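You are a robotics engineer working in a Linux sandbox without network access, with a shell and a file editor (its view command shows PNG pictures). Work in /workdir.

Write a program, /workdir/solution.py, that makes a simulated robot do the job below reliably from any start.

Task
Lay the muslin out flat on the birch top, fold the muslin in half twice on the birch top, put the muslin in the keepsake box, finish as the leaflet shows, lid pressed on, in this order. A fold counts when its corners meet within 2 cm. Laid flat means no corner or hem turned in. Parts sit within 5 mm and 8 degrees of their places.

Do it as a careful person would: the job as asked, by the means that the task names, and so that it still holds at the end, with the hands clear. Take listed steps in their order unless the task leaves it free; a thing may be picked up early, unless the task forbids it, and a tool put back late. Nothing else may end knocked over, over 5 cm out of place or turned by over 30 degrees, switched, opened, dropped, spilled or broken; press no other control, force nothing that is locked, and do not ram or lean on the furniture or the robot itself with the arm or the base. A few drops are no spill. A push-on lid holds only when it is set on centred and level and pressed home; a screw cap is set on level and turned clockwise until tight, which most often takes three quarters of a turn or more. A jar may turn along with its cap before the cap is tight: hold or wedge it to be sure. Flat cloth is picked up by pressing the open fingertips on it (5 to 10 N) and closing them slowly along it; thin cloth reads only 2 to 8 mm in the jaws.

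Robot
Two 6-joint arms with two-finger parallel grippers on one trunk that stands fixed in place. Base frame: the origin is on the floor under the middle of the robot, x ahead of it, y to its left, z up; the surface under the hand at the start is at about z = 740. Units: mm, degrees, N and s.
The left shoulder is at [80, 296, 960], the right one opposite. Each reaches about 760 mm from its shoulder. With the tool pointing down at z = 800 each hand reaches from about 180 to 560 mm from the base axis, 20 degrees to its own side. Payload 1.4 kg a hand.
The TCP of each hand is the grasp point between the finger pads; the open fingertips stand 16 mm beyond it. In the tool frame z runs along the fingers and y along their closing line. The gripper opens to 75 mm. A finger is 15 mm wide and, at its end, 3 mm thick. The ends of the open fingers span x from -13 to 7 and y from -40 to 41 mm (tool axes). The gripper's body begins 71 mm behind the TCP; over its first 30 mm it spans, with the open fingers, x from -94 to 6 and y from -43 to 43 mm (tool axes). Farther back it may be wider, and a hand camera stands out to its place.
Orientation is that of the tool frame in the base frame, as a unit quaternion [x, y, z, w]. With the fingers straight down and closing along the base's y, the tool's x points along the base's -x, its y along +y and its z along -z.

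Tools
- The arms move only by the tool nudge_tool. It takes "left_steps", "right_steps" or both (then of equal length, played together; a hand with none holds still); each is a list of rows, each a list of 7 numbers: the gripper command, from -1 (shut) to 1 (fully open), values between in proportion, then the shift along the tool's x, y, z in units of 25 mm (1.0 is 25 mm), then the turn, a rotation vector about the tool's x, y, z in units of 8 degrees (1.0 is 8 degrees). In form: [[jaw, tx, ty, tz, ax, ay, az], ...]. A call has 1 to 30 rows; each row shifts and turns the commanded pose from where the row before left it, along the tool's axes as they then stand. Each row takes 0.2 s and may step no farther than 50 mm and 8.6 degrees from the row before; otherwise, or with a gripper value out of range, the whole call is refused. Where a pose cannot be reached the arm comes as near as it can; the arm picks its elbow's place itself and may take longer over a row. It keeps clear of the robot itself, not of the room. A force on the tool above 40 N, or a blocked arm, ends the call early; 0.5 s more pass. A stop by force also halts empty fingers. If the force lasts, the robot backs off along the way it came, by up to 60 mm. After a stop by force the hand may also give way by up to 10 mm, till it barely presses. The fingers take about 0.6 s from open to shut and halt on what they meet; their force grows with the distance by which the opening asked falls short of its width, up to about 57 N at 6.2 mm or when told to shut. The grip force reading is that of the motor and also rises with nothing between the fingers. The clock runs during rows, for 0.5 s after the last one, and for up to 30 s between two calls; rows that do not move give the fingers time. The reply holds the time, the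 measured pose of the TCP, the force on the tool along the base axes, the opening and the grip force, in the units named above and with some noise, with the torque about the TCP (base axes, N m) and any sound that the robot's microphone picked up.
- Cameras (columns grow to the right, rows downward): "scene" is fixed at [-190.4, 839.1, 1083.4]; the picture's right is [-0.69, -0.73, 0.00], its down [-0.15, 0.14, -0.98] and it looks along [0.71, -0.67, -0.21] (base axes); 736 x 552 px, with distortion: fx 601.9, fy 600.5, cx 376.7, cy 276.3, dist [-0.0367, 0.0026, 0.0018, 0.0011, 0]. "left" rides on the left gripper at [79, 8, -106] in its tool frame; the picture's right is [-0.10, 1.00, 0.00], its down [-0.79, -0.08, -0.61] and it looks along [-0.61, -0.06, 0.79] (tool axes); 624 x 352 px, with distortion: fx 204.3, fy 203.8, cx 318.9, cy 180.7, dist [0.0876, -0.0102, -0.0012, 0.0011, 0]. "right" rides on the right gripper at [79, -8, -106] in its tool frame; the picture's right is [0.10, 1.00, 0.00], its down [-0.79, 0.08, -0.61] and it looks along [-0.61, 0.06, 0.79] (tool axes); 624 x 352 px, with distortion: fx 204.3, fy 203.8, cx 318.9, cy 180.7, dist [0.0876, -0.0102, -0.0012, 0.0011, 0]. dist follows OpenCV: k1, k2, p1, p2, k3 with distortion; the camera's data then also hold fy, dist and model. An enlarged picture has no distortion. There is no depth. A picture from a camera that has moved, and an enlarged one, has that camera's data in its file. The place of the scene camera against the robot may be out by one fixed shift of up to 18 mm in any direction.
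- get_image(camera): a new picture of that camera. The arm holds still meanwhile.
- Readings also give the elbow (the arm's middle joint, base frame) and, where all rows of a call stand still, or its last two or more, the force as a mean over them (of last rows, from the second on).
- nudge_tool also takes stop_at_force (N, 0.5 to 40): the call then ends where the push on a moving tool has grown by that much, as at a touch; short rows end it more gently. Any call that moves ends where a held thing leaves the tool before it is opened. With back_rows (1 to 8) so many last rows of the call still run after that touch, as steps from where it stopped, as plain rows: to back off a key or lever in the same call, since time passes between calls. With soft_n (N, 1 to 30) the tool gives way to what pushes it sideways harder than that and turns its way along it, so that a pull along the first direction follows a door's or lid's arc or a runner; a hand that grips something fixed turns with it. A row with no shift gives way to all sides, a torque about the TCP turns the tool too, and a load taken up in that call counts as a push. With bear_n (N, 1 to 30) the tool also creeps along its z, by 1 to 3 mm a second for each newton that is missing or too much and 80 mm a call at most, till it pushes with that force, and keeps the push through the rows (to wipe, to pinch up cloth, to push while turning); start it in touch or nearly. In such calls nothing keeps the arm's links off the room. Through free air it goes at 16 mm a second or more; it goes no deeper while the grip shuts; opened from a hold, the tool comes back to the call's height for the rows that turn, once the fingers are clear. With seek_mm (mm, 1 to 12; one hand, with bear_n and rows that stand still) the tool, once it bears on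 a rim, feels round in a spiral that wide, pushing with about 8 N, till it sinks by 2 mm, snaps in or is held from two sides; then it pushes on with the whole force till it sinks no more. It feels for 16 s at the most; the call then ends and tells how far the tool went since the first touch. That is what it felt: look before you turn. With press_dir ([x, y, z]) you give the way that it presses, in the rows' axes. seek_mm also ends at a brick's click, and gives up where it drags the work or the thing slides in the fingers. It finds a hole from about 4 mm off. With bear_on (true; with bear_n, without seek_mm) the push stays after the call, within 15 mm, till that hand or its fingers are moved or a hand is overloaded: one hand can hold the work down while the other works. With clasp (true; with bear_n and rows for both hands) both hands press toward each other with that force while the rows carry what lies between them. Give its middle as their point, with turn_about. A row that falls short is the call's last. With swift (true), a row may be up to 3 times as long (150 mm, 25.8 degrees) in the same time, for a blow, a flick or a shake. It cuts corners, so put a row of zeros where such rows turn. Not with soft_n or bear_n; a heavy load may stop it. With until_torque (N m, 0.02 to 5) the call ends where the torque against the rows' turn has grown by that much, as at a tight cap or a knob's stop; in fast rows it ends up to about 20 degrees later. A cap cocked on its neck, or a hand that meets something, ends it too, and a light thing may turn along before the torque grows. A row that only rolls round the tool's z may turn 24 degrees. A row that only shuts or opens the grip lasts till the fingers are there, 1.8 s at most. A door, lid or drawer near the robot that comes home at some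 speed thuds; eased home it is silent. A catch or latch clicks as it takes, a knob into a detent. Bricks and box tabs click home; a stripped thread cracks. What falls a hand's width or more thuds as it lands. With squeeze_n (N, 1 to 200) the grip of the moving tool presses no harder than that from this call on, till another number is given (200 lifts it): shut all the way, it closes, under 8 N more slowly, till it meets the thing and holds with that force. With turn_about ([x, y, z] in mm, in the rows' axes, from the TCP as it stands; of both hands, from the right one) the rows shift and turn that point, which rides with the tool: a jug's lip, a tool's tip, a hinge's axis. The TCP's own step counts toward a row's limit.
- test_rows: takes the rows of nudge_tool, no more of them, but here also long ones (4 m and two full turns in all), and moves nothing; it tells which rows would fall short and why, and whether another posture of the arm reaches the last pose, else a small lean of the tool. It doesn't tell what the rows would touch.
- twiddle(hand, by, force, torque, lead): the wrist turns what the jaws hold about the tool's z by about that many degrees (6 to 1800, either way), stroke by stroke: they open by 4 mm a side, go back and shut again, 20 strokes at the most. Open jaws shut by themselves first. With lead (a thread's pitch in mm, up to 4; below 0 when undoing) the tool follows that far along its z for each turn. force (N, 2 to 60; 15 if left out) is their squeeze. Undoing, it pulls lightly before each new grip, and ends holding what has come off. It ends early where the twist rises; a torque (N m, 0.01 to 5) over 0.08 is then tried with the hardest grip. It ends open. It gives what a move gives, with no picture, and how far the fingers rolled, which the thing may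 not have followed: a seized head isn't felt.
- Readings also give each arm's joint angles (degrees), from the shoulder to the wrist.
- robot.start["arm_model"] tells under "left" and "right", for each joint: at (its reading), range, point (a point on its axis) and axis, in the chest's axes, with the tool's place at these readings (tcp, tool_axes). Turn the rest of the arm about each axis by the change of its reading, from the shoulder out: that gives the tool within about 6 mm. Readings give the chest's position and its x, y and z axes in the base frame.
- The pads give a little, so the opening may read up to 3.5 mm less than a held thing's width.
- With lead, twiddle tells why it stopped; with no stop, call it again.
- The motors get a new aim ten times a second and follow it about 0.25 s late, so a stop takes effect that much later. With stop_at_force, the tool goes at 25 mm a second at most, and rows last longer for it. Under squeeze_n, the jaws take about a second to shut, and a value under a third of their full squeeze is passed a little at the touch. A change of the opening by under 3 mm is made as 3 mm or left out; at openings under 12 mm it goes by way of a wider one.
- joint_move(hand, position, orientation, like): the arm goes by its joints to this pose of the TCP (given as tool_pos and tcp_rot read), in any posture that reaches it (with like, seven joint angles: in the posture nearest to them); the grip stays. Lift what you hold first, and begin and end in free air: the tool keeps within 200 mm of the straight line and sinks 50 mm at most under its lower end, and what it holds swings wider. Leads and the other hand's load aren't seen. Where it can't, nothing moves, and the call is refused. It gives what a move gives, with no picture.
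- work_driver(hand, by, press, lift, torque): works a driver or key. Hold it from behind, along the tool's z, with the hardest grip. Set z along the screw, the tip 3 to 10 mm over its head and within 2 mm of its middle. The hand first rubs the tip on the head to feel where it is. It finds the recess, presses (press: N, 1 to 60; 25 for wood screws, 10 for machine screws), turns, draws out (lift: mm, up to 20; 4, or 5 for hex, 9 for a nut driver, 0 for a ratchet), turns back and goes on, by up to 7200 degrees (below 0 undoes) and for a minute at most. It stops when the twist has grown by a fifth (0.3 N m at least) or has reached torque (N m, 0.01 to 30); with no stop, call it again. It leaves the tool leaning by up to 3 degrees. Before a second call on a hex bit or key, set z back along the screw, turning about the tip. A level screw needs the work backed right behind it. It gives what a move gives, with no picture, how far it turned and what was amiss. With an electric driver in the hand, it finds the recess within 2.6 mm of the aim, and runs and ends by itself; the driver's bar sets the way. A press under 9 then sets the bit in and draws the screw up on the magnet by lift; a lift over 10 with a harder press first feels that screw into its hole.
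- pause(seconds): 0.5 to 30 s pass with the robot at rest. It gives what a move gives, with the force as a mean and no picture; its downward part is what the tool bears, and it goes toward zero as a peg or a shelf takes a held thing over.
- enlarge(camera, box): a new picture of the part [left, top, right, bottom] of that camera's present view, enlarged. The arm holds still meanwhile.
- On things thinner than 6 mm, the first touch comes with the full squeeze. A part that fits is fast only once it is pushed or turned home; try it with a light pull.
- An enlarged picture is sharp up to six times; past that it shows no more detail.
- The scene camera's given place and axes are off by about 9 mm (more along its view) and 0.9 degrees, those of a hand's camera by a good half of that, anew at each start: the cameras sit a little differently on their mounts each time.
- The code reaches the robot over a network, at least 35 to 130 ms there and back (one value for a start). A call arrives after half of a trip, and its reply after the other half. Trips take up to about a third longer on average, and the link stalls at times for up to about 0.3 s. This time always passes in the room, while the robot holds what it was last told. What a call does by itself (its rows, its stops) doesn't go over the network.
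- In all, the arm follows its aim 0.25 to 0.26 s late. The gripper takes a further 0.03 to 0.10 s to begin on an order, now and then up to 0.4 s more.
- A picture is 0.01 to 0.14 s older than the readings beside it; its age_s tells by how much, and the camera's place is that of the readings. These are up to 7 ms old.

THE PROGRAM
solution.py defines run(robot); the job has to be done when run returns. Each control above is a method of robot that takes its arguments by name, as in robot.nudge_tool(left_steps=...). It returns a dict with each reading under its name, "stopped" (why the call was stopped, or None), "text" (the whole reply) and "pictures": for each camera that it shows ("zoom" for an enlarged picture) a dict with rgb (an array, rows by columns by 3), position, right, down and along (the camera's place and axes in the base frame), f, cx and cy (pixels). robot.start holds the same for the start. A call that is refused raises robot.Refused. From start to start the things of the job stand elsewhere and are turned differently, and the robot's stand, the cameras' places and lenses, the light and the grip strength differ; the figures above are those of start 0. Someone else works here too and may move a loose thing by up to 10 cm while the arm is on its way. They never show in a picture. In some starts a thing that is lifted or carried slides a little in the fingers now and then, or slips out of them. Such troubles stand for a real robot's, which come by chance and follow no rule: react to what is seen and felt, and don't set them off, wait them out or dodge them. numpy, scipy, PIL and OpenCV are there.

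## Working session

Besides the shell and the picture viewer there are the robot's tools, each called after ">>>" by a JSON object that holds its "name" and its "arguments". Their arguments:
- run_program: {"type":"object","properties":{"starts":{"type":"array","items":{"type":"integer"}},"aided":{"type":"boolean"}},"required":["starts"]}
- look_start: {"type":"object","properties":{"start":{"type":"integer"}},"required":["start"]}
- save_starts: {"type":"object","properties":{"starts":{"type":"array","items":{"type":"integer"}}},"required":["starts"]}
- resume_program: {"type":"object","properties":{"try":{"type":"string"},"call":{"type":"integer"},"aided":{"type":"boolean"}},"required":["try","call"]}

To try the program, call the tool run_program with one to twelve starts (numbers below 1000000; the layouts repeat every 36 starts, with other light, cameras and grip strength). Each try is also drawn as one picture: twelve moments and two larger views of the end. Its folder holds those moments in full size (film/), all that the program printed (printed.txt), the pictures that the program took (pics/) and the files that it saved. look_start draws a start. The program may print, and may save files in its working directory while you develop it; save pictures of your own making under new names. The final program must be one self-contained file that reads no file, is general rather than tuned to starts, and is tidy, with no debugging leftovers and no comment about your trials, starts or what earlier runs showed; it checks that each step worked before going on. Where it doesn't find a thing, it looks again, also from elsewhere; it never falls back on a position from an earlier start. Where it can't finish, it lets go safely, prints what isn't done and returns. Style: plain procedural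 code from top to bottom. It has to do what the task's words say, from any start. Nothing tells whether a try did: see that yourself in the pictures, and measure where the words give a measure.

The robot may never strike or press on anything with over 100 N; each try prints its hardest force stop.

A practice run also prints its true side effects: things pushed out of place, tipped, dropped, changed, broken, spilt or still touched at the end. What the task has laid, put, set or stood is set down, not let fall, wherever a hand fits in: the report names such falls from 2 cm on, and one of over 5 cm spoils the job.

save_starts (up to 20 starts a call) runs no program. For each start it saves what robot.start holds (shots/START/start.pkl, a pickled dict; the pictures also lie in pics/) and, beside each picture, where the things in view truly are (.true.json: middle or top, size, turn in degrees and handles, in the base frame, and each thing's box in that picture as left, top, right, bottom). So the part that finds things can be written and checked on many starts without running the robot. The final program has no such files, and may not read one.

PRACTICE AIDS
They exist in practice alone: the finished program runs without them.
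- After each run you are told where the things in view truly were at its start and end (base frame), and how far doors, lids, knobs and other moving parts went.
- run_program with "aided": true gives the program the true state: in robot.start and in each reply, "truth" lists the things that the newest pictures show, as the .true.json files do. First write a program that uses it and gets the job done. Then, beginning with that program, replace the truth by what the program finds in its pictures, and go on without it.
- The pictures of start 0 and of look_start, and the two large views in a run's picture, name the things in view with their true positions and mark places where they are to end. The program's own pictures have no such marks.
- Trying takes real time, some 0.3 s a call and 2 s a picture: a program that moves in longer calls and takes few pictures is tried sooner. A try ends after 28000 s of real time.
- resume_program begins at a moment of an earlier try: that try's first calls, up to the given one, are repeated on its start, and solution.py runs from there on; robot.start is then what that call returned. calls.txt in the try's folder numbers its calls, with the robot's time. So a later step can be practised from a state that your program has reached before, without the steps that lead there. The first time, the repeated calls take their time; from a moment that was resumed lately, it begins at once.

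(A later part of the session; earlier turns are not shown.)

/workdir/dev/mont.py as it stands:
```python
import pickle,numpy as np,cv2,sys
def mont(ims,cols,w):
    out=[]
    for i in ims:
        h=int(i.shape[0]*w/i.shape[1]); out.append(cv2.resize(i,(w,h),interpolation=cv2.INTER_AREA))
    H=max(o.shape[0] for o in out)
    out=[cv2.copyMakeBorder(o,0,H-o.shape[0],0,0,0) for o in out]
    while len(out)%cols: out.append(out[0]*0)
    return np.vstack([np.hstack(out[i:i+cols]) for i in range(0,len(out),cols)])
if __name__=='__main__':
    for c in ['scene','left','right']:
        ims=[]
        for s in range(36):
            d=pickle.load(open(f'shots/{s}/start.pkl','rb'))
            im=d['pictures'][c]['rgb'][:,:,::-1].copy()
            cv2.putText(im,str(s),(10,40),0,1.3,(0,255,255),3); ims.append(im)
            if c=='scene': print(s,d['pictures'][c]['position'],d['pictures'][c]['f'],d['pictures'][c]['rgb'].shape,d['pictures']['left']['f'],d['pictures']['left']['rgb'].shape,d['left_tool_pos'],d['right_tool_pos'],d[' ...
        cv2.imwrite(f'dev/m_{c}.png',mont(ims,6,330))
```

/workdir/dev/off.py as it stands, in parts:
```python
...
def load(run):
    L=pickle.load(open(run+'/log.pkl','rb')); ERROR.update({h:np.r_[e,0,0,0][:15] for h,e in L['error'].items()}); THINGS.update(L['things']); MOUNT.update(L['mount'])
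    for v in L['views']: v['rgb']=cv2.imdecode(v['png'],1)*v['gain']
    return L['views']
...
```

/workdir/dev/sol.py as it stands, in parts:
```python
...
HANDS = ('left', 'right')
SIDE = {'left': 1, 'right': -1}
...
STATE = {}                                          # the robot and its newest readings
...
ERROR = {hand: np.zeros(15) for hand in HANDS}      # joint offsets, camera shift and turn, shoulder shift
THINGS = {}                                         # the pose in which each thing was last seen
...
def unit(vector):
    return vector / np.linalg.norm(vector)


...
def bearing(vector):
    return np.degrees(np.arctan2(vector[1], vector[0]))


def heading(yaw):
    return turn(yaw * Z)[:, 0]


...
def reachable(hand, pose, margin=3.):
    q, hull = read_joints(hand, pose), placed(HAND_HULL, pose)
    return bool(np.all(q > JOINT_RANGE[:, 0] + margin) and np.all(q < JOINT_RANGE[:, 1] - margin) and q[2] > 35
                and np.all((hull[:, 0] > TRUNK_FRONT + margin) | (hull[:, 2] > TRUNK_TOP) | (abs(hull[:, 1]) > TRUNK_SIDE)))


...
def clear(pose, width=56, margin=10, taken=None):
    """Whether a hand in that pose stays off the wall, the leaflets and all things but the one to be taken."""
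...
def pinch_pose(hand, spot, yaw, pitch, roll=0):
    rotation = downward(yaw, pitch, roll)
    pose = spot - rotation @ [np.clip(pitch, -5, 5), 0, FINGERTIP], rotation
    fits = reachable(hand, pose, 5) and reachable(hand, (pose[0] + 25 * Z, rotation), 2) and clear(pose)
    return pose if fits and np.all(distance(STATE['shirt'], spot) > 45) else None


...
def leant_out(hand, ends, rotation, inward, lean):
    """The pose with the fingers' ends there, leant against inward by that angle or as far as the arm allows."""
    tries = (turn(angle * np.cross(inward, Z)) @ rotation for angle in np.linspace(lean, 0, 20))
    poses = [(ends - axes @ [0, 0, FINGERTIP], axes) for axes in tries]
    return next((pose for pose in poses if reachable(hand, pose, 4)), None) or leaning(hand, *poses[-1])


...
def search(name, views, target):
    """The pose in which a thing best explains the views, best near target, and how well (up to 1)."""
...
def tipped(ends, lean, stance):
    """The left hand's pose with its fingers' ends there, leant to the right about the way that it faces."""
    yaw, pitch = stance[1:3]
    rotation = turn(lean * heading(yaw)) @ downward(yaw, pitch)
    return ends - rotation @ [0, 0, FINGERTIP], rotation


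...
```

View /workdir/dev/a.png

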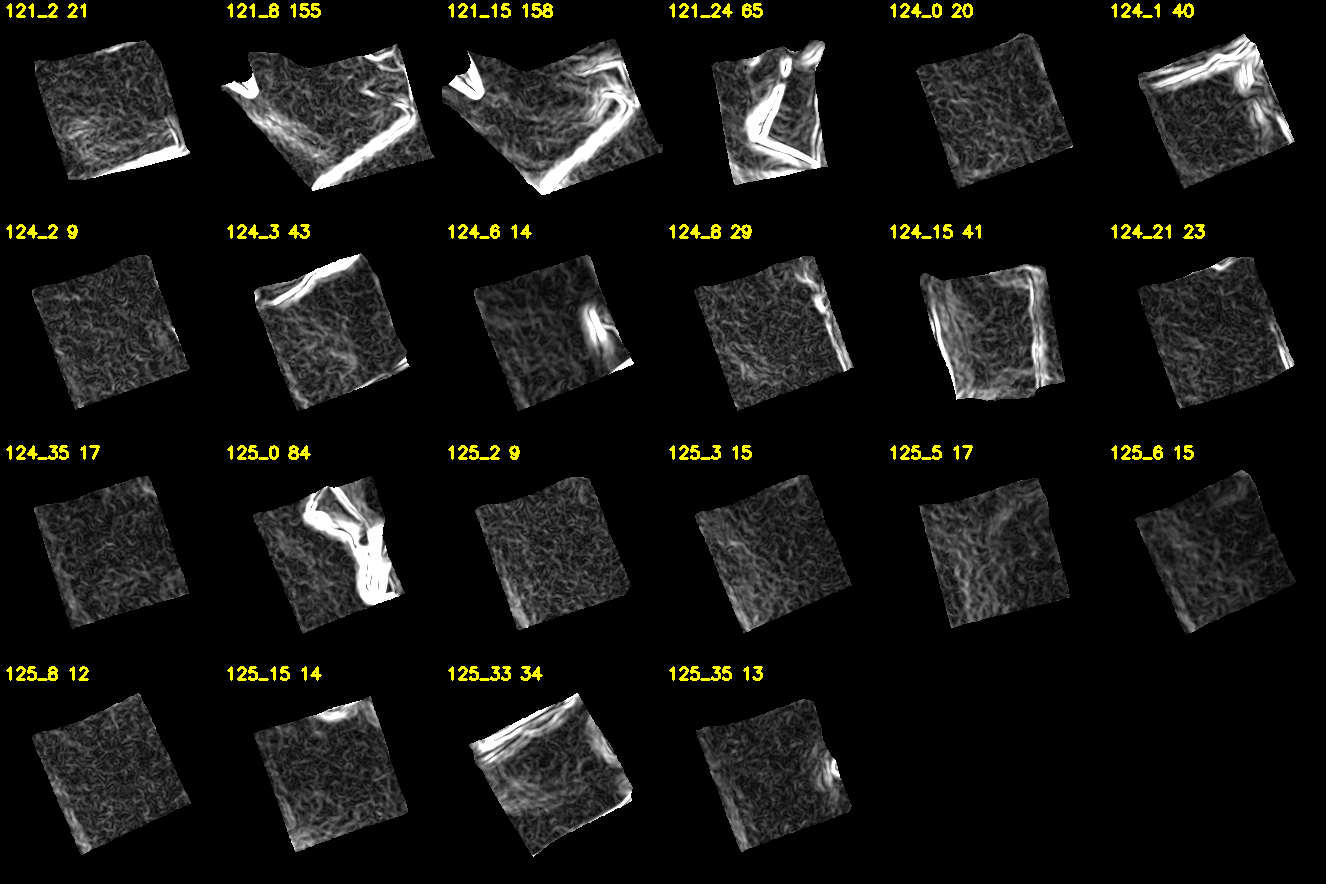

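```bash
cd /workdir/dev; cat > t77.py <<'EOF'
import re,glob
rows=[]
for f in glob.glob('../runs/12[45]_start*/out.txt'):
    last=None; pend=[]
    for l in open(f):
        if 'STATE' in l:
            st={int(a):(int(b),int(c),int(d),int(e)) for a,b,c,d,e in re.findall(r'(\d):(-?\d+),(-?\d+),(-?\d+)\((-?\d+)\)',l)}
            for i,t in pend:
                if last and i in last and i in st: rows.append((last[i][2]>=4,last[i][3],i,last[i],t,st[i],f.split('/')[2]))
            pend=[]; last=st
        elif 'UNCURL' in l:
            m=re.search(r'UNCURL \w+ (\d) open (.*)',l); pend.append((int(m[1]),m[2].replace('ends ','').replace('corner ','')))
        elif '  pinch' in l: pend=[]; last=None
for r in sorted(rows): print(*r[2:])
EOF
python3 t77.py
```

```text
0 (3, 0, 1, 4) 0.0 z 1.4 in -0 up -1 (-1, -2, 1, 1) 125_start35
1 (0, 2, 1, 4) 0.0 z -0.2 in 26 up 1 (1, 0, 1, 3) 125_start15
3 (-5, 9, 1, 4) 0.0 z 1.4 in -1 up -1 (3, 4, 1, 7) 125_start6
3 (2, 4, 1, 4) 0.0 z -0.7 in 19 up 2 (5, 3, 1, 6) 125_start33
3 (4, 0, 1, 4) 0.0 z 0.3 in -1 up -0 (3, -2, 1, 3) 124_start33
0 (4, 4, 1, 5) 0.0 z -0.8 in 21 up 2 (6, 2, 1, 7) 124_start15
1 (0, 0, 1, 5) 0.0 z 2.5 in -2 up -2 (-3, 1, 1, 5) 125_start5
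2 (1, 1, 3, 5) 0.0 z 1.2 in -5 up -0 (3, 2, 2, 6) 124_start35
3 (2, 4, 1, 5) 0.0 z 1.0 in 2 up -1 (10, 2, 1, 8) 125_start33
0 (-10, 14, 1, 6) 1.8 z 0.5 in -2 up 3 (12, 3, 1, 7) 125_start21
2 (0, 2, 1, 6) 0.0 z 2.2 in -8 up -2 (-2, 1, 1, 2) 124_start8
3 (17, 38, 1, 6) 1.8 z 1.5 in 3 up -1 (11, 30, 2, 10) 125_start21
3 (-1, 5, 2, 7) 0.0 z 0.1 in 21 up 3 (0, 4, 2, 6) 124_start15
3 (5, 6, 1, 7) 0.0 z 0.3 in -1 up -0 (2, 4, 1, 5) 125_start33
3 (5, 6, 3, 7) 0.0 z 0.9 in 0 up -1 (3, 1, 1, 5) 124_start2
0 (1, 9, 1, 8) 0.0 z 0.7 in -6 up -1 (-3, 5, 1, 3) 125_start1
2 (5, 2, 1, 8) 0.0 z -0.2 in 18 up 1 (1, 2, 1, 6) 125_start15
0 (3, 4, 1, 9) 0.0 z 2.2 in -0 up -1 (4, 2, 1, 6) 125_start10
2 (4, 5, 1, 9) 0.0 z 2.4 in -6 up -1 (1, 4, 1, 6) 124_start8
2 (5, 1, 1, 9) 1.0 z 2.7 in -1 up 1 (6, 5, 10, 11) 125_start8
0 (3, 7, 1, 10) 0.0 z 1.1 in -2 up -1 (3, 4, 1, 9) 124_start0
2 (3, 3, 1, 10) 0.0 z 2.1 in -8 up -1 (-3, 6, 1, 4) 125_start3
2 (6, 2, 2, 10) 0.0 z 0.9 in -11 up 0 (-2, 2, 1, 4) 125_start2
3 (-3, 18, 2, 10) 0.0 z 1.0 in -8 up 0 (1, 10, 1, 8) 125_start15
2 (8, 3, 1, 12) 0.0 z 1.7 in -16 up -1 (2, -1, 1, 3) 125_start2
3 (3, 14, 1, 12) 0.0 z 1.6 in -1 up -2 (3, 4, 1, 5) 125_start2
3 (6, 21, 1, 13) 1.4 z 0.6 in 0 up -1 (10, 24, 1, 19) 125_start15
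3 (6, 15, 1, 16) 0.0 z 1.3 in -2 up -1 (14, 13, 1, 20) 125_start10
3 (5, 17, 2, 17) 0.0 z 1.5 in -0 up -1 (11, 15, 1, 19) 125_start10
3 (6, 15, 1, 17) 1.1 z 1.6 in -1 up -2 (12, 16, 1, 19) 125_start10
3 (6, 16, 1, 17) 0.0 z 1.2 in 2 up -1 (12, 13, 1, 18) 125_start10
3 (6, 16, 1, 17) 1.5 z 2.1 in -8 up -1 (11, 14, 1, 19) 125_start10
3 (8, 23, 1, 17) 2.0 z 3.4 in 3 up -3 (12, 31, 1, 19) 125_start2
3 (20, 15, 1, 18) 1.7 z 0.5 in -4 up -1 (31, 16, 1, 27) 124_start15
1 (4, 0, 15, 4) 1.0 z 4.1 in 0 up 10 (6, -2, 9, 6) 124_start3
2 (-4, 2, 16, 4) 0.0 z 0.5 in -1 up -1 (-8, 1, 12, 0) 125_start5
0 (0, 1, 12, 5) 1.2 z 3.4 in -1 up 4 (2, 2, 11, 5) 125_start5
0 (3, 2, 14, 5) 1.1 z 1.3 in 2 up 2 (5, 1, 11, 5) 125_start10
0 (5, -1, 11, 5) 0.0 z 1.0 in 23 up 8 (7, 3, 10, 8) 125_start6
1 (6, 0, 14, 5) 1.2 z 1.4 in -2 up 12 (4, 2, 13, 5) 124_start0
1 (8, 0, 13, 5) 0.0 z 0.6 in 28 up 12 (6, 0, 13, 3) 125_start10
2 (4, 1, 13, 5) 0.0 z -0.1 in -4 up 0 (1, 5, 8, 4) 124_start0
0 (0, 5, 7, 6) 0.0 z 1.2 in 2 up -1 (4, 4, 1, 7) 125_start33
0 (3, 4, 8, 6) 0.0 z 0.8 in 23 up 3 (2, 6, 2, 7) 124_start6
0 (35, 22, 5, 6) 1.5 z 3.8 in 9 up 1 (30, 12, 7, 9) 125_start1
3 (0, 6, 8, 6) 0.0 z 1.3 in -1 up -1 (0, 4, 2, 4) 125_start3
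0 (0, 8, 9, 7) 0.0 z 0.7 in 24 up 5 (4, 9, 10, 10) 125_start33
0 (6, 1, 16, 7) 1.0 z 1.9 in -0 up 1 (4, 2, 11, 4) 125_start8
1 (2, 3, 11, 7) 0.0 z 2.0 in -21 up 7 (0, -1, 10, 1) 125_start10
1 (8, 1, 13, 7) 0.0 z 1.8 in -12 up 1 (4, -1, 11, 7) 125_start2
1 (10, 2, 13, 7) 1.2 z 1.8 in -1 up 9 (10, -1, 10, 7) 124_start1
3 (-6, 16, 4, 7) 0.5 z 2.2 in 0 up 3 (1, 11, 6, 8) 124_start8
0 (3, 10, 11, 8) 0.0 z 0.2 in 28 up 10 (4, 7, 12, 8) 124_start33
0 (5, 6, 11, 8) 0.0 z 1.0 in 3 up -1 (0, 5, 3, 3) 124_start1
0 (6, 7, 13, 8) 0.0 z -0.5 in 30 up 12 (7, 5, 12, 8) 125_start15
0 (7, 3, 15, 8) 0.0 z 3.0 in -7 up -2 (1, 1, 9, 3) 125_start1
1 (10, 0, 15, 8) 1.5 z 4.8 in 1 up 10 (8, 0, 10, 8) 125_start10
1 (10, 2, 15, 8) 1.7 z 4.6 in 0 up 9 (3, 1, 9, 4) 124_start6
1 (31, 16, 6, 8) 2.1 z 2.5 in 1 up -2 (32, 18, 5, 15) 125_start1
3 (-2, 6, 4, 8) 0.3 z 1.2 in -1 up 5 (1, 2, 10, 5) 124_start0
3 (6, 10, 10, 8) 0.0 z 1.8 in -2 up -2 (-2, 2, 9, 0) 125_start1
3 (8, 3, 16, 8) 0.0 z 1.0 in -4 up -1 (1, -1, 10, 3) 125_start0
0 (3, 7, 9, 9) 0.0 z 0.7 in 13 up 4 (6, 8, 8, 11) 125_start33
0 (5, 3, 7, 9) 0.0 z 1.9 in -3 up -2 (-1, 1, 4, 2) 124_start8
1 (8, 6, 8, 9) 0.0 z 1.5 in -7 up -2 (4, 4, 6, 8) 124_start15
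1 (11, -1, 16, 9) 0.0 z 0.4 in -2 up -0 (2, 0, 10, 4) 124_start2
1 (12, 2, 13, 9) 1.5 z 2.4 in 1 up 12 (10, 0, 13, 8) 125_start10
1 (12, 6, 15, 9) 0.9 z 2.3 in -1 up 7 (6, 2, 12, 6) 124_start1
2 (10, 1, 8, 9) 0.0 z 0.7 in 5 up 2 (19, 5, 1, 17) 125_start1
2 (14, 3, 12, 9) 1.3 z 1.9 in 1 up 4 (7, 3, 9, 10) 124_start3
3 (10, 1, 6, 9) 1.6 z 2.1 in 0 up -2 (14, 6, 1, 14) 124_start8
3 (10, 12, 13, 9) 0.9 z 1.4 in 1 up 8 (2, 2, 5, 2) 125_start1
1 (7, 14, 13, 10) 0.0 z 0.6 in 18 up 9 (4, 13, 11, 11) 124_start33
0 (18, 4, 14, 11) 1.2 z 10.6 in 1 up 2 (10, 3, 13, 7) 124_start15
1 (13, 4, 13, 11) 0.0 z 2.5 in -3 up 9 (8, 3, 13, 9) 125_start8
1 (15, 3, 12, 11) 1.4 z 4.8 in -1 up 9 (8, 2, 11, 8) 124_start8
3 (22, 8, 15, 11) 0.6 z 1.5 in 0 up 4 (6, 5, 9, 7) 125_start1
1 (12, 11, 15, 12) 1.2 z 2.8 in -1 up 9 (2, 1, 10, 6) 125_start35
1 (5, 17, 15, 13) 1.2 z 1.1 in 0 up 5 (1, 6, 10, 5) 124_start35
3 (-2, 18, 4, 13) 1.5 z 1.6 in 1 up 4 (6, 14, 8, 13) 125_start10
3 (27, 21, 21, 13) 1.6 z 0.3 in -1 up 15 (2, 3, 13, 5) 125_start33
3 (11, 15, 20, 15) 1.5 z 3.4 in -2 up 16 (0, 3, 5, 5) 125_start5
1 (13, 21, 7, 20) 0.0 z 1.1 in 2 up -1 (12, 14, 1, 15) 125_start1
2 (28, 5, 10, 23) 0.0 z 4.4 in 1 up 6 (25, 6, 10, 22) 125_start21
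1 (27, 24, 16, 25) 1.7 z 1.2 in -0 up 15 (14, 11, 10, 16) 124_start15
1 (18, 25, 11, 27) 1.5 z 1.3 in -0 up -0 (17, 14, 1, 19) 125_start1
1 (28, 25, 22, 27) 1.8 z 4.0 in -2 up 16 (10, 6, 1, 13) 125_start1
1 (37, 32, 14, 31) 1.7 z 0.4 in -0 up 13 (25, 32, 19, 28) 124_start15
```

```bash
cd /workdir; grep -h '!!' runs/125_start*/out.txt | grep -E "as far|short" | sed 's/approached as far as the arm can//; s/<genexpr>//; s/.send., .send.//' | cut -c1-330 | sort -k6 | awk '{$1="";$2=""; print}' | head -40
```

```text
  !! nudge_tool ["left hand out of reach, : row 1 (row 1: the arm can't take that pose from this posture; short by 0.0 mm and 3.0 degrees)"] ['_run_code', 'slide_box', 'grip', ] ('left', array([-21.1, 13.9, 134.4, 32.2, 0.3, -21.4]), array([ 20.1, 12.6, 0. , 132.9, 34.9, 92.7, 18.5]))
  !! nudge_tool ['left hand out of reach, : row 1 (row 1: the arm would meet the other arm; short by 12.0 mm and 0.0 degrees)'] ['home_in', 'move_both', '', ] ('left', array([-54.2, 19. , 140.7, -6.5, -20.2, 36.4]), array([ 52.9, 17.3, 0. , 139.4, -4.4, 109.2, -37.8]))
  !! nudge_tool ['right hand out of reach, : row 1 (row 1: the arm would meet the other arm; short by 14.0 mm and 2.0 degrees)'] ['hang', 'glide', '', ] ('left', array([-16.1, 30.3, 53.3, 81.4, 10. , 66.7]), array([ 14.7, 54.9, 0. , 57.5, 71.1, 82.7, -102.2])) ('right', array([ 35.9, 40.9, 38. , 72
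  !! nudge_tool ['right hand out of reach, : row 1 (row 1: the arm would meet the other arm; short by 17.0 mm and 5.0 degrees)'] ['look', 'move', '', ] ('right', array([65.5, 58.6, 48.7, 31.3, 8. , 10.4]), array([ 65.8, 48.9, 0. , 61.5, 33.4, 104.1, 22.2]))
  !! nudge_tool ["left hand out of reach, : row 1 (row 1: the arm would meet the robot's body; short by 10.0 mm and 2.0 degrees)"] ['home_in', 'move_both', '', ] ('left', array([ 14.1, 18.2, 156.2, -12.6, 37.9, -24.5]), array([-13.3, 13.5, 0. , 156.6, -12.2, 48.7, 26.6]))
  !! nudge_tool ["left hand out of reach, : row 1 (row 1: the arm would meet the robot's body; short by 14.0 mm and 5.0 degrees)"] ['home_in', 'move_both', '', ] ('left', array([ 15.9, 27.3, 155.7, -22.8, 46.1, -31.8]), array([-16. , 28.6, 0. , 158.6, -35.5, 35.5, 37.7]))
  !! nudge_tool ["left hand out of reach, : row 1 (row 1: the arm would meet the robot's body; short by 15.0 mm and 7.0 degrees)"] ['g', 'fold_again', '', ] ('left', array([-22.2, 51.4, 106.9, 66.1, -43.8, -60.5]), array([-28.5, -10.1, 0. , 145. , 36.1, 99.2, -3.7]))
  !! nudge_tool ["left hand out of reach, : row 1 (row 1: the arm would meet the robot's body; short by 3.0 mm and 3.0 degrees)"] ['uncurl', 'move', '', ] ('left', array([ 14.1, 18.9, 156.3, -12.9, 37. , -24.3]), array([-13.3, 13.5, 0. , 156.6, -12.2, 48.5, 26.8]))
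  !! nudge_tool ["left hand out of reach, : row 1 (row 1: the arm would meet the robot's body; short by 8.0 mm and 0.0 degrees)"] ['home_in', 'move_both', '', ] ('left', array([-13.3, 25.1, 162.7, -43.4, 24.4, -67.5]), array([ 13.2, 22.3, 0. , 163.6, -41.7, 65.5, 67.8]))
  !! nudge_tool ["right hand out of reach, : row 1 (row 1: the arm would meet the robot's body; short by 9.0 mm and 2.0 degrees)"] ['home_in', 'move_both', '', ] ('right', array([ 36.7, 32.8, 161.1, -62.6, -5.2, 95.3]), array([ 36.8, 32.6, 0. , 161.7, -65.4, 85. , 95.4]))
  !! nudge_tool ['left hand out of reach, : row 10 (row 10: the arm would meet the other arm; short by 16.0 mm and 3.0 degrees)', 'right hand out of reach, approached as far as the arm can: row 10 (row 10: the arm would meet the other arm; short by 7.0 mm and 2.0 degrees)'] ['pinch', 'move_both', '', ] ('left', array(
  !! nudge_tool ["left hand out of reach, : row 11 (row 11: the arm would meet the robot's body; short by 6.0 mm and 5.0 degrees)"] ['uncurl', 'move', '', ] ('left', array([ 13.4, 34.4, 163.6, -64.1, 60.3, -51.6]), array([-12. , 22. , 0. , 160.9, -36.8, 38. , 42.2]))
  !! nudge_tool ['right hand out of reach, : row 14 (row 14: the arm would meet the other arm; short by 15.0 mm and 2.0 degrees)'] ['look', 'move', '', ] ('right', array([68.5, 64.6, 36.6, 39.8, 15.9, 20.9]), array([ 65.9, 48.8, 0. , 61.6, 34.1, 104.4, 24.1]))
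  !! nudge_tool ['right hand out of reach, : row 14 (row 14: the arm would meet the other arm; short by 35.0 mm and 4.0 degrees)'] ['look', 'move', '', ] ('right', array([68.7, 54.2, 56.8, 30.1, 16.1, 21.1]), array([ 66.6, 46.7, 0. , 67.4, 29.1, 105. , 23.3]))
  !! nudge_tool ["left hand out of reach, : row 14 (row 14: the arm would meet the robot's body; short by 8.0 mm and 6.0 degrees)"] ['g', 'fold_again', '', ] ('left', array([-10.2, 21.7, 129.4, 51.4, -40.7, -39.4]), array([-28.8, -10.2, 0. , 145. , 36. , 99. , -4. ]))
  !! nudge_tool ['right hand out of reach, : row 2 (row 2: the arm would meet the other arm; short by 10.0 mm and 0.0 degrees)'] ['lay', 'let_go', '', ] ('left', array([-58.9, -1.6, 133.1, 24.5, -23.4, 31.2]), array([ 56.9, 16. , 0. , 141.9, -2.4, 112.2, -33.3])) ('right', array([ 55.7, -6.4, 137.4, 23.7, 19
  !! nudge_tool ['right hand out of reach, : row 2 (row 2: the arm would meet the other arm; short by 14.0 mm and 7.0 degrees)'] ['look', 'move', '', ] ('right', array([65.5, 50.3, 64.5, 23.8, 8. , 10.5]), array([ 66.2, 47.1, 0. , 67.2, 27.3, 103.1, 18.1]))
  !! nudge_tool ['right hand out of reach, : row 2 (row 2: the arm would meet the other arm; short by 18.0 mm and 0.0 degrees)'] ['lift', 'move_both', '', ] ('left', array([-15.3, 57.5, 56. , 69.7, 6.4, 111.6]), array([ 15.1, 58.5, 0. , 57.2, 70.1, 83.7, -111.3])) ('right', array([65.9, 61. , 49.8, 51
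  !! nudge_tool ['right hand out of reach, : row 2 (row 2: the arm would meet the other arm; short by 34.0 mm and 2.0 degrees)'] ['hang', 'glide', '', ] ('left', array([-15. , 30.3, 53.3, 82.7, 7. , 67.9]), array([ 14.5, 55.1, 0. , 52.3, 76.9, 83. , -108.9])) ('right', array([ 35.1, 40.4, 38.4, 74
  !! nudge_tool ['left hand out of reach, : row 2 (row 2: the arm would meet the other arm; short by 7.0 mm and 0.0 degrees)'] ['lay', 'let_go', '', ] ('left', array([-57.1, -2.8, 130.5, 25.8, -21. , 33.8]), array([ 54.4, 15.1, 0. , 139.9, -2.2, 109.4, -36.5])) ('right', array([ 55.5, -6.9, 136.6, 23.1, 17.4
  !! nudge_tool ['left hand out of reach, : row 3 (row 3: the arm would meet the other arm; short by 11.0 mm and 0.0 degrees)'] ['lay', 'move_both', '', ] ('left', array([-54.4, 19.3, 140.9, -6.9, -20.2, 36.1]), array([ 52.9, 17.3, 0. , 139.4, -4.4, 109.3, -37.8])) ('right', array([ 51.1, 16.3, 145.6, -10. ,
  !! nudge_tool ['right hand out of reach, : row 3 (row 3: the arm would meet the other arm; short by 9.0 mm and 0.0 degrees)'] ['lay', 'let_go', '', ] ('left', array([-51.5, -31.5, 151.4, 26.6, -17.8, 43.7]), array([ 50.5, -12. , 0. , 163.9, -6. , 107.2, -44.1])) ('right', array([ 68.5, 11.1, 117.1, 28.4, 23.
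  !! nudge_tool ["left hand out of reach, : row 5 (row 5: the arm would meet the robot's body; short by 7.0 mm and 5.0 degrees)"] ['uncurl', 'move', '', ] ('left', array([ 15.8, 27.3, 155.2, -21.2, 44.5, -31.2]), array([-15.9, 28.6, 0. , 158.6, -35.5, 35.5, 37.7]))
  !! nudge_tool ["right hand out of reach, : row 6 (row 6: the arm would meet the robot's body; short by 12.0 mm and 3.0 degrees)"] ['uncurl', 'move', '', ] ('right', array([ 36.7, 32.9, 161. , -62.1, -5.3, 95.3]), array([ 36.8, 32.6, 0. , 161.7, -65.4, 85. , 95.4]))
  !! nudge_tool ["left hand out of reach, : row 6 (row 6: the arm would meet the robot's body; short by 8.0 mm and 3.0 degrees)"] ['uncurl', 'move', '', ] ('left', array([-13.3, 25.6, 162.5, -43.7, 24.3, -67.4]), array([ 13.3, 22.3, 0. , 163.6, -41.7, 65.5, 67.8]))
  !! nudge_tool ['left hand out of reach, : row 7 (row 7: the arm would meet the other arm; short by 10.0 mm and 2.0 degrees)'] ['pinch', 'move_both', '', ] ('left', array([-15.2, 55.5, 49.7, 78.1, 6.8, 111. ]), array([ 14.2, 45.7, 0. , 60.3, 75.7, 81.7, -103.1])) ('right', array([65.7, 60.3, 40.4, 61
  !! nudge_tool ["left hand out of reach, : row 8 (row 8: the arm would meet the robot's body; short by 4.0 mm and 4.0 degrees)"] ['uncurl', 'move', '', ] ('left', array([ 17.2, 38.2, 164.2, -71.1, 67.7, -44.6]), array([-13.1, 13.3, 0. , 156.4, -10.7, 49.6, 26.8]))
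```

```bash
cd /workdir/dev; grep -E " look |pinch|tips" ../runs/125_start21/out.txt | sed -n '13,62p' | sed 's/array//g; s/ *\([0-9]\)\.,/\1,/g' | cut -c1-200; python3 vl3.py 125 21:4:12 4
```

```text
[202 t277]   pinch True [(1.8, 60.1), (1.8, 59.5)] (([540, 192, 757.]), -128, 8) (([296, 185, 757.]), 33, 20)
[216 t296] look 4 muslin (312,219,5) (512,234,1) (537,-37,1) (297,-29,0) 0.83 765.0 {}
[216 t296]    area 0.86 size [243.5 275.8] tips [([294, -34], 3.7), ([532, -34], 0.2), ([508, 233], 0.6)]
[231 t316]   pinch False [(44.5, 0.1), (44.5, 0.0)] (([504, 215, 757.]), -83, 8) (([526, -22, 757.]), 93, 26)
[234 t319] look 5 muslin (311,214,2) (512,236,1) (542,-32,3) (301,-38,1) 0.84 763.0 {}
[234 t319]    area 0.85 size [247.9 275.8] tips [([299, -31], 3.6), ([539, -26], 0.8), ([507, 237], 0.5), ([306, 211], 2.4)]
[247 t334]   pinch False [(45.0, 0.1), (44.8, 0.1)] (([505, 219, 757.]), -81, 8) (([531, -16, 757.]), 80, 20)
[250 t336] look 6 muslin (312,203,1) (519,232,1) (556,-29,1) (329,-47,1) 0.82 762.0 {}
[250 t336]    area 0.83 size [242.2 270.6] tips [([325, -41], 3.6), ([554, -27], 0.5), ([517, 231], 0.6), ([310, 200], 2.1)]
[262 t358]   pinch False [(45.0, 0.0), (45.0, 0.1)] (([513, 214, 757.]), -80, 8) (([547, -17, 757.]), 81, 26)
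[265 t360] look 7 muslin (314,191,1) (522,234,1) (558,-33,3) (353,-57,1) 0.8 763.0 {}
[265 t360]    area 0.81 size [234.9 272.3] tips [([350, -54], 3.1), ([556, -27], 1.2), ([519, 234], 0.4), ([312, 189], 1.6)]
[281 t379]   pinch False [(45.5, 0.0), (44.8, 0.0)] (([517, 216, 757.]), -80, 8) (([550, -18, 756.]), 81, 32)
[284 t381] look 8 muslin (314,190,1) (523,233,1) (568,-32,2) (352,-57,1) 0.81 761.0 {}
[284 t381]    area 0.82 size [238.2 270.7] tips [([349, -53], 3.4), ([566, -26], 0.8), ([519, 232], 0.5), ([313, 188], 1.7)]
[297 t404]   pinch False [(45.5, 0.1), (45.2, 0.1)] (([517, 215, 757.]), -78, 8) (([559, -18, 756.]), 83, 32)
[300 t406] look 9 muslin (315,186,1) (526,232,1) (585,-28,5) (352,-60,1) 0.83 761.0 {}
[300 t406]    area 0.84 size [245.  271.7] tips [([351, -57], 2.8), ([585, -20], 0.5), ([523, 231], 0.6), ([313, 182], 1.3)]
[316 t424]   pinch False [(44.8, 0.1), (45.2, 0.0)] (([521, 213, 757.]), -74, 8) (([575, -16, 756.]), 72, 32)
[319 t427] look 10 muslin (317,179,1) (531,231,1) (592,-27,4) (364,-66,1) 0.84 761.0 {}
[319 t427]    area 0.85 size [247.2 270.7] tips [([361, -63], 2.7), ([592, -24], 2.1), ([528, 231], 0.3), ([318, 176], 1.1)]
[335 t452]   pinch False [(45.5, 0.0), (45.2, 0.1)] (([527, 213, 757.]), -74, 8) (([580, -21, 756.]), 57, 32)
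[338 t455] look 11 muslin (320,172,1) (545,221,1) (590,-36,3) (370,-72,1) 0.84 761.0 {}
[338 t455]    area 0.85 size [246.8 271.2] tips [([369, -69], 2.6), ([593, -31], 3.1), ([542, 220], 0.5), ([321, 165], 0.7)]
[339 t455]   !! nudge_tool ['left hand out of reach, approached as far as the arm can: row 10 (row 10: the arm would meet the other arm; short by 16.0 mm and 3.0 degrees)', 'right hand out of reach, a
[352 t475]   pinch True [(2.0, 28.0), (2.0, 60.4)] (([538, 197, 757.]), -119, 8) (([334, 160, 757.]), 12, 20)
[365 t493] look 12 muslin (283,-50,1) (303,208,1) (505,219,2) (543,-20,1) 0.85 765.0 {}
[389 t521] look 13 muslin (293,-80,1) (291,173,1) (499,201,2) (520,-39,1) 0.88 758.0 {}
[403 t544]   pinch True [(2.0, 11.7), (2.5, 7.1)] (([487, 195, 757.]), -81, 8) (([513, -30, 757.]), 95, 14)
[415 t562] look 14 muslin (527,-54,13) (540,217,5) (344,219,2) (332,-27,1) 0.83 757.0 {}
[415 t562]    area 0.86 size [236.2 277.6] tips [([310, -47], 2.3), ([527, -51], 1.0), ([538, 215], 0.1), ([314, 221], 2.4)]
[429 t586]   pinch False [(44.8, 0.2), (44.8, 0.1)] (([533, 198, 757.]), -90, 8) (([521, -37, 757.]), 86, 14)
[432 t588] look 15 muslin (532,-60,14) (548,208,5) (350,208,2) (353,-37,1) 0.79 754.0 {}
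[432 t588]    area 0.82 size [234. 273.] tips [([331, -57], 1.6), ([533, -56], 0.5), ([547, 208], 0.0), ([317, 205], 2.4)]
[445 t604]   pinch False [(45.0, 0.0), (45.0, 0.1)] (([541, 191, 757.]), -91, 8) (([527, -44, 757.]), 85, 20)
[448 t606] look 16 muslin (532,-66,15) (556,201,5) (357,200,2) (362,-45,1) 0.79 755.0 {}
[448 t606]    area 0.81 size [234. 273.] tips [([341, -67], 1.5), ([536, -62], 0.8), ([555, 200], 0.0), ([325, 198], 1.9)]
[462 t630]   pinch False [(44.5, 0.2), (45.2, 0.0)] (([549, 183, 757.]), -92, 8) (([531, -48, 757.]), 84, 20)
[465 t632] look 17 muslin (539,-69,19) (557,199,4) (358,200,2) (361,-45,1) 0.8 759.0 {}
[465 t632]    area 0.83 size [235.5 274.3] tips [([340, -66], 1.7), ([544, -64], 0.5), ([554, 198], 1.0), ([325, 199], 1.6)]
[479 t650]   pinch False [(44.8, 0.0), (45.2, 0.1)] (([549, 181, 757.]), -90, 8) (([538, -51, 757.]), 86, 20)
[482 t653] look 18 muslin (555,-74,13) (561,193,4) (364,196,2) (361,-49,1) 0.82 754.0 {}
[482 t653]    area 0.85 size [234.  274.5] tips [([339, -71], 1.6), ([560, -69], 0.6), ([556, 194], 1.4), ([333, 196], 2.2)]
[496 t672]   pinch False [(45.2, 0.0), (45.5, 0.0)] (([551, 176, 757.]), -87, 8) (([554, -58, 757.]), 89, 26)
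[499 t674] look 19 muslin (566,-71,17) (587,195,8) (387,196,2) (387,-50,1) 0.81 758.0 {}
[499 t674]    area 0.83 size [236.7 276.1] tips [([368, -72], 1.6), ([570, -67], 0.8), ([587, 193], 1.6), ([355, 196], 2.1)]
[512 t691]   pinch False [(45.0, 0.0), (45.5, 0.0)] (([580, 183, 757.]), -77, 20) (([565, -57, 756.]), 84, 32)
[515 t694] look 20 muslin (580,-72,18) (592,193,7) (393,185,2) (410,-61,1) 0.8 759.0 {}
[515 t694]    area 0.81 size [235. 275.] tips [([392, -83], 1.5), ([586, -69], 1.3), ([592, 189], 1.6), ([361, 182], 2.3)]
[527 t714]   pinch True [(1.8, 9.3), (2.0, 3.7)] (([585, 179, 757.]), -74, 20) (([579, -61, 756.]), 72, 32)
```

View /workdir/dev/a.png

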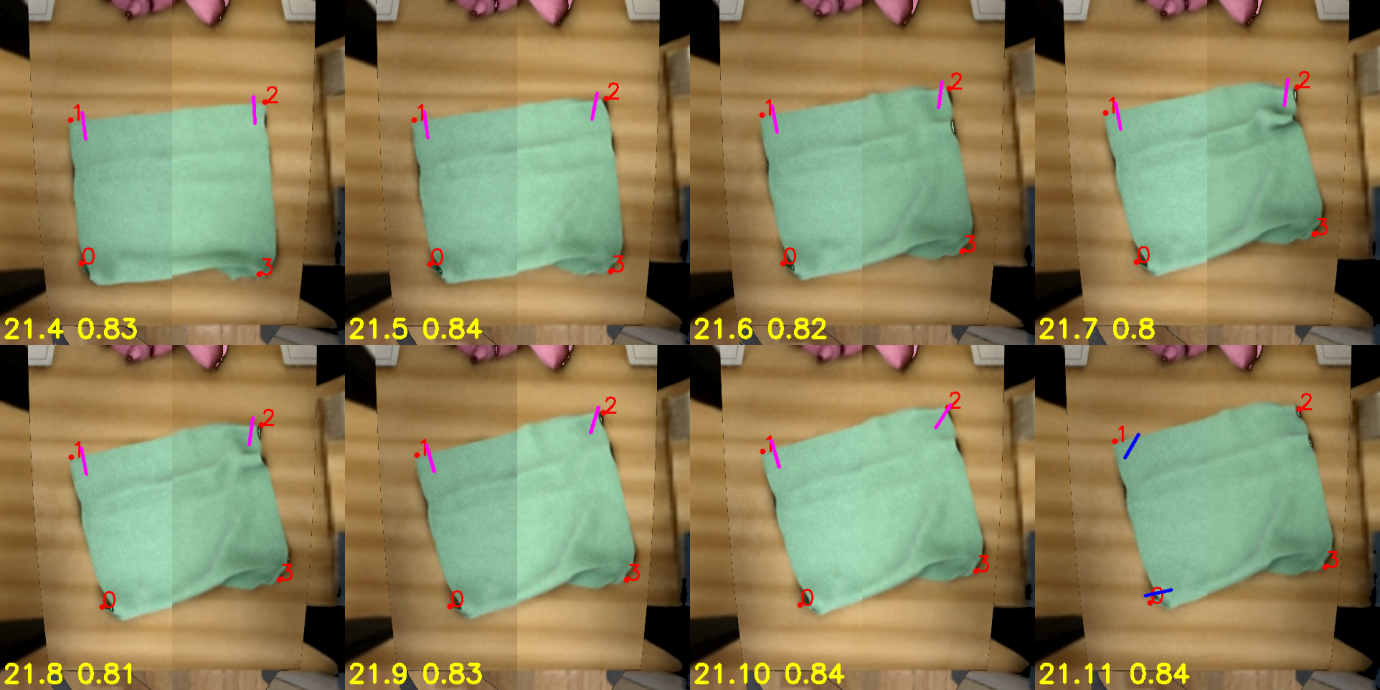

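```bash
cd /workdir/dev; cat > t78.py <<'EOF'
from off import *
V=load('../runs/125_start0'); STATE.update(pickle.load(open('../runs/125_start0/log.pkl','rb'))['state'])
for h in HANDS: ERROR[h]=np.zeros(15)
for k in ('lid','tray','tin','brick'): THINGS.pop(k)
THINGS['box']=(np.array([535,560,740.]),np.eye(3)); STATE['shirt']=np.zeros((0,3))
for hand,spot in (('left',(545,215)),('right',(545,-35)),('left',(545,125)),('right',(545,-130))):
    spot=np.array([*spot,740.]); inward=unit(np.array([-1,-SIDE[hand],0.]))
    for pitch in (-6,2,10,18,26):
        pose=pinch_pose(hand,spot,bearing(inward)+90*SIDE[hand],pitch,-4.5*SIDE[hand])
        if pose: break
    print(hand,spot,pitch,[round(float(np.degrees(np.arcsin(leant_out(hand,spot+run*inward+z*Z,pose[1],inward,80)[1][:,2]@inward)))) for run,z in ((3,20),(15,42),(32,60),(50,75),(80,75),(110,65),(130,55))])
# lay in the box
for home in ((375,315),(325,315),(275,315),(375,215)):
  THINGS['box']=(np.array([home[0]+160,home[1]+245,740.]),np.eye(3)); STATE['home']=(np.array([*home,740.]),np.eye(3))
  for yaw,sgn in ((45,1),(-45,-1)):
    for pitch in (0,8,15,22):
        out=[]
        for run,z,lean in [(-10,245,0),(-20,215,-25),(-20,175,-35),(-10,145,-35),(5,120,-35),(20,95,-35),(33,70,-33),(43,50,-30),(48,36,-28)]:
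            p=tipped(THINGS['box'][0]+sgn*run*heading(yaw+90)+z*Z,sgn*lean,(0,yaw,pitch)); out.append(('R' if reachable('left',p,4) else '-')+str(max([m for m in (0,3,6,9) if clear(p,4,m)],default='x')))
        print(home,yaw,pitch,*out)
EOF
python3 t78.py
```

```text
left [545. 215. 740.] 10 [9, 13, 17, 17, 25, 33, 38]
right [545. -35. 740.] 26 [23, 27, 31, 34, 45, 59, 63]
left [545. 125. 740.] 18 [16, 20, 20, 24, 36, 44, 51]
right [ 545. -130.  740.] 18 [16, 20, 24, 24, 36, 44, 51]
(375, 315) 45 0 -9 -9 -9 -9 -9 -9 -9 -9 -6
(375, 315) 45 8 -9 -9 -9 -9 -9 -9 -9 -9 -9
(375, 315) 45 15 -9 -9 R9 R9 R9 R9 R9 R9 R9
(375, 315) 45 22 -9 R9 R9 R9 R9 R9 R9 R9 R9
(375, 315) -45 0 -9 -9 R9 R9 R9 R9 R9 R9 R6
(375, 315) -45 8 -9 R9 R9 R9 R9 R9 R9 R9 R9
(375, 315) -45 15 -9 R9 R9 R9 R9 R9 R9 R9 R9
(375, 315) -45 22 -9 R9 R9 R9 R9 R9 R9 R9 R9
(325, 315) 45 0 -9 -9 -9 -9 -9 -9 -9 -9 -6
(325, 315) 45 8 -9 -9 R9 R9 R9 R9 R9 R9 R9
(325, 315) 45 15 -9 R9 R9 R9 R9 R9 R9 R9 R9
(325, 315) 45 22 -9 R9 R9 R9 R9 R9 R9 R9 R9
(325, 315) -45 0 -9 R9 R9 R9 R9 R9 R9 R9 R6
(325, 315) -45 8 -9 R9 R9 R9 R9 R9 R9 R9 R9
(325, 315) -45 15 -9 R9 R9 R9 R9 R9 R9 R9 R9
(325, 315) -45 22 -9 R9 R9 R9 R9 R9 R9 R9 R9
(275, 315) 45 0 -9 -9 -9 R9 R9 R9 R9 R9 R6
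(275, 315) 45 8 -9 R9 R9 R9 R9 R9 R9 R9 R9
(275, 315) 45 15 R9 R9 R9 R9 R9 R9 R9 R9 R9
(275, 315) 45 22 R9 R9 R9 R9 R9 R9 R9 R9 R9
(275, 315) -45 0 -9 R9 R9 R9 R9 R9 R9 R9 R6
(275, 315) -45 8 -9 R9 R9 R9 R9 R9 R9 R9 R9
(275, 315) -45 15 -9 R9 R9 R9 R9 R9 R9 R9 R9
(275, 315) -45 22 -9 R9 R9 R9 R9 R9 R9 R9 R9
(375, 215) 45 0 -9 -9 -9 R9 R9 R9 R9 R9 R6
(375, 215) 45 8 -9 -9 R9 R9 R9 R9 R9 R9 R9
(375, 215) 45 15 -9 R9 R9 R9 R9 R9 R9 R9 R9
(375, 215) 45 22 -9 R9 R9 R9 R9 R9 R9 R9 R9
(375, 215) -45 0 -9 R9 R9 R9 R9 R9 R9 R9 R6
(375, 215) -45 8 -9 R9 R9 R9 R9 R9 R9 R9 R9
(375, 215) -45 15 -9 R9 R9 R9 R9 R9 R9 R9 R9
(375, 215) -45 22 -9 R9 R9 R9 R9 R9 R9 R9 R9
```

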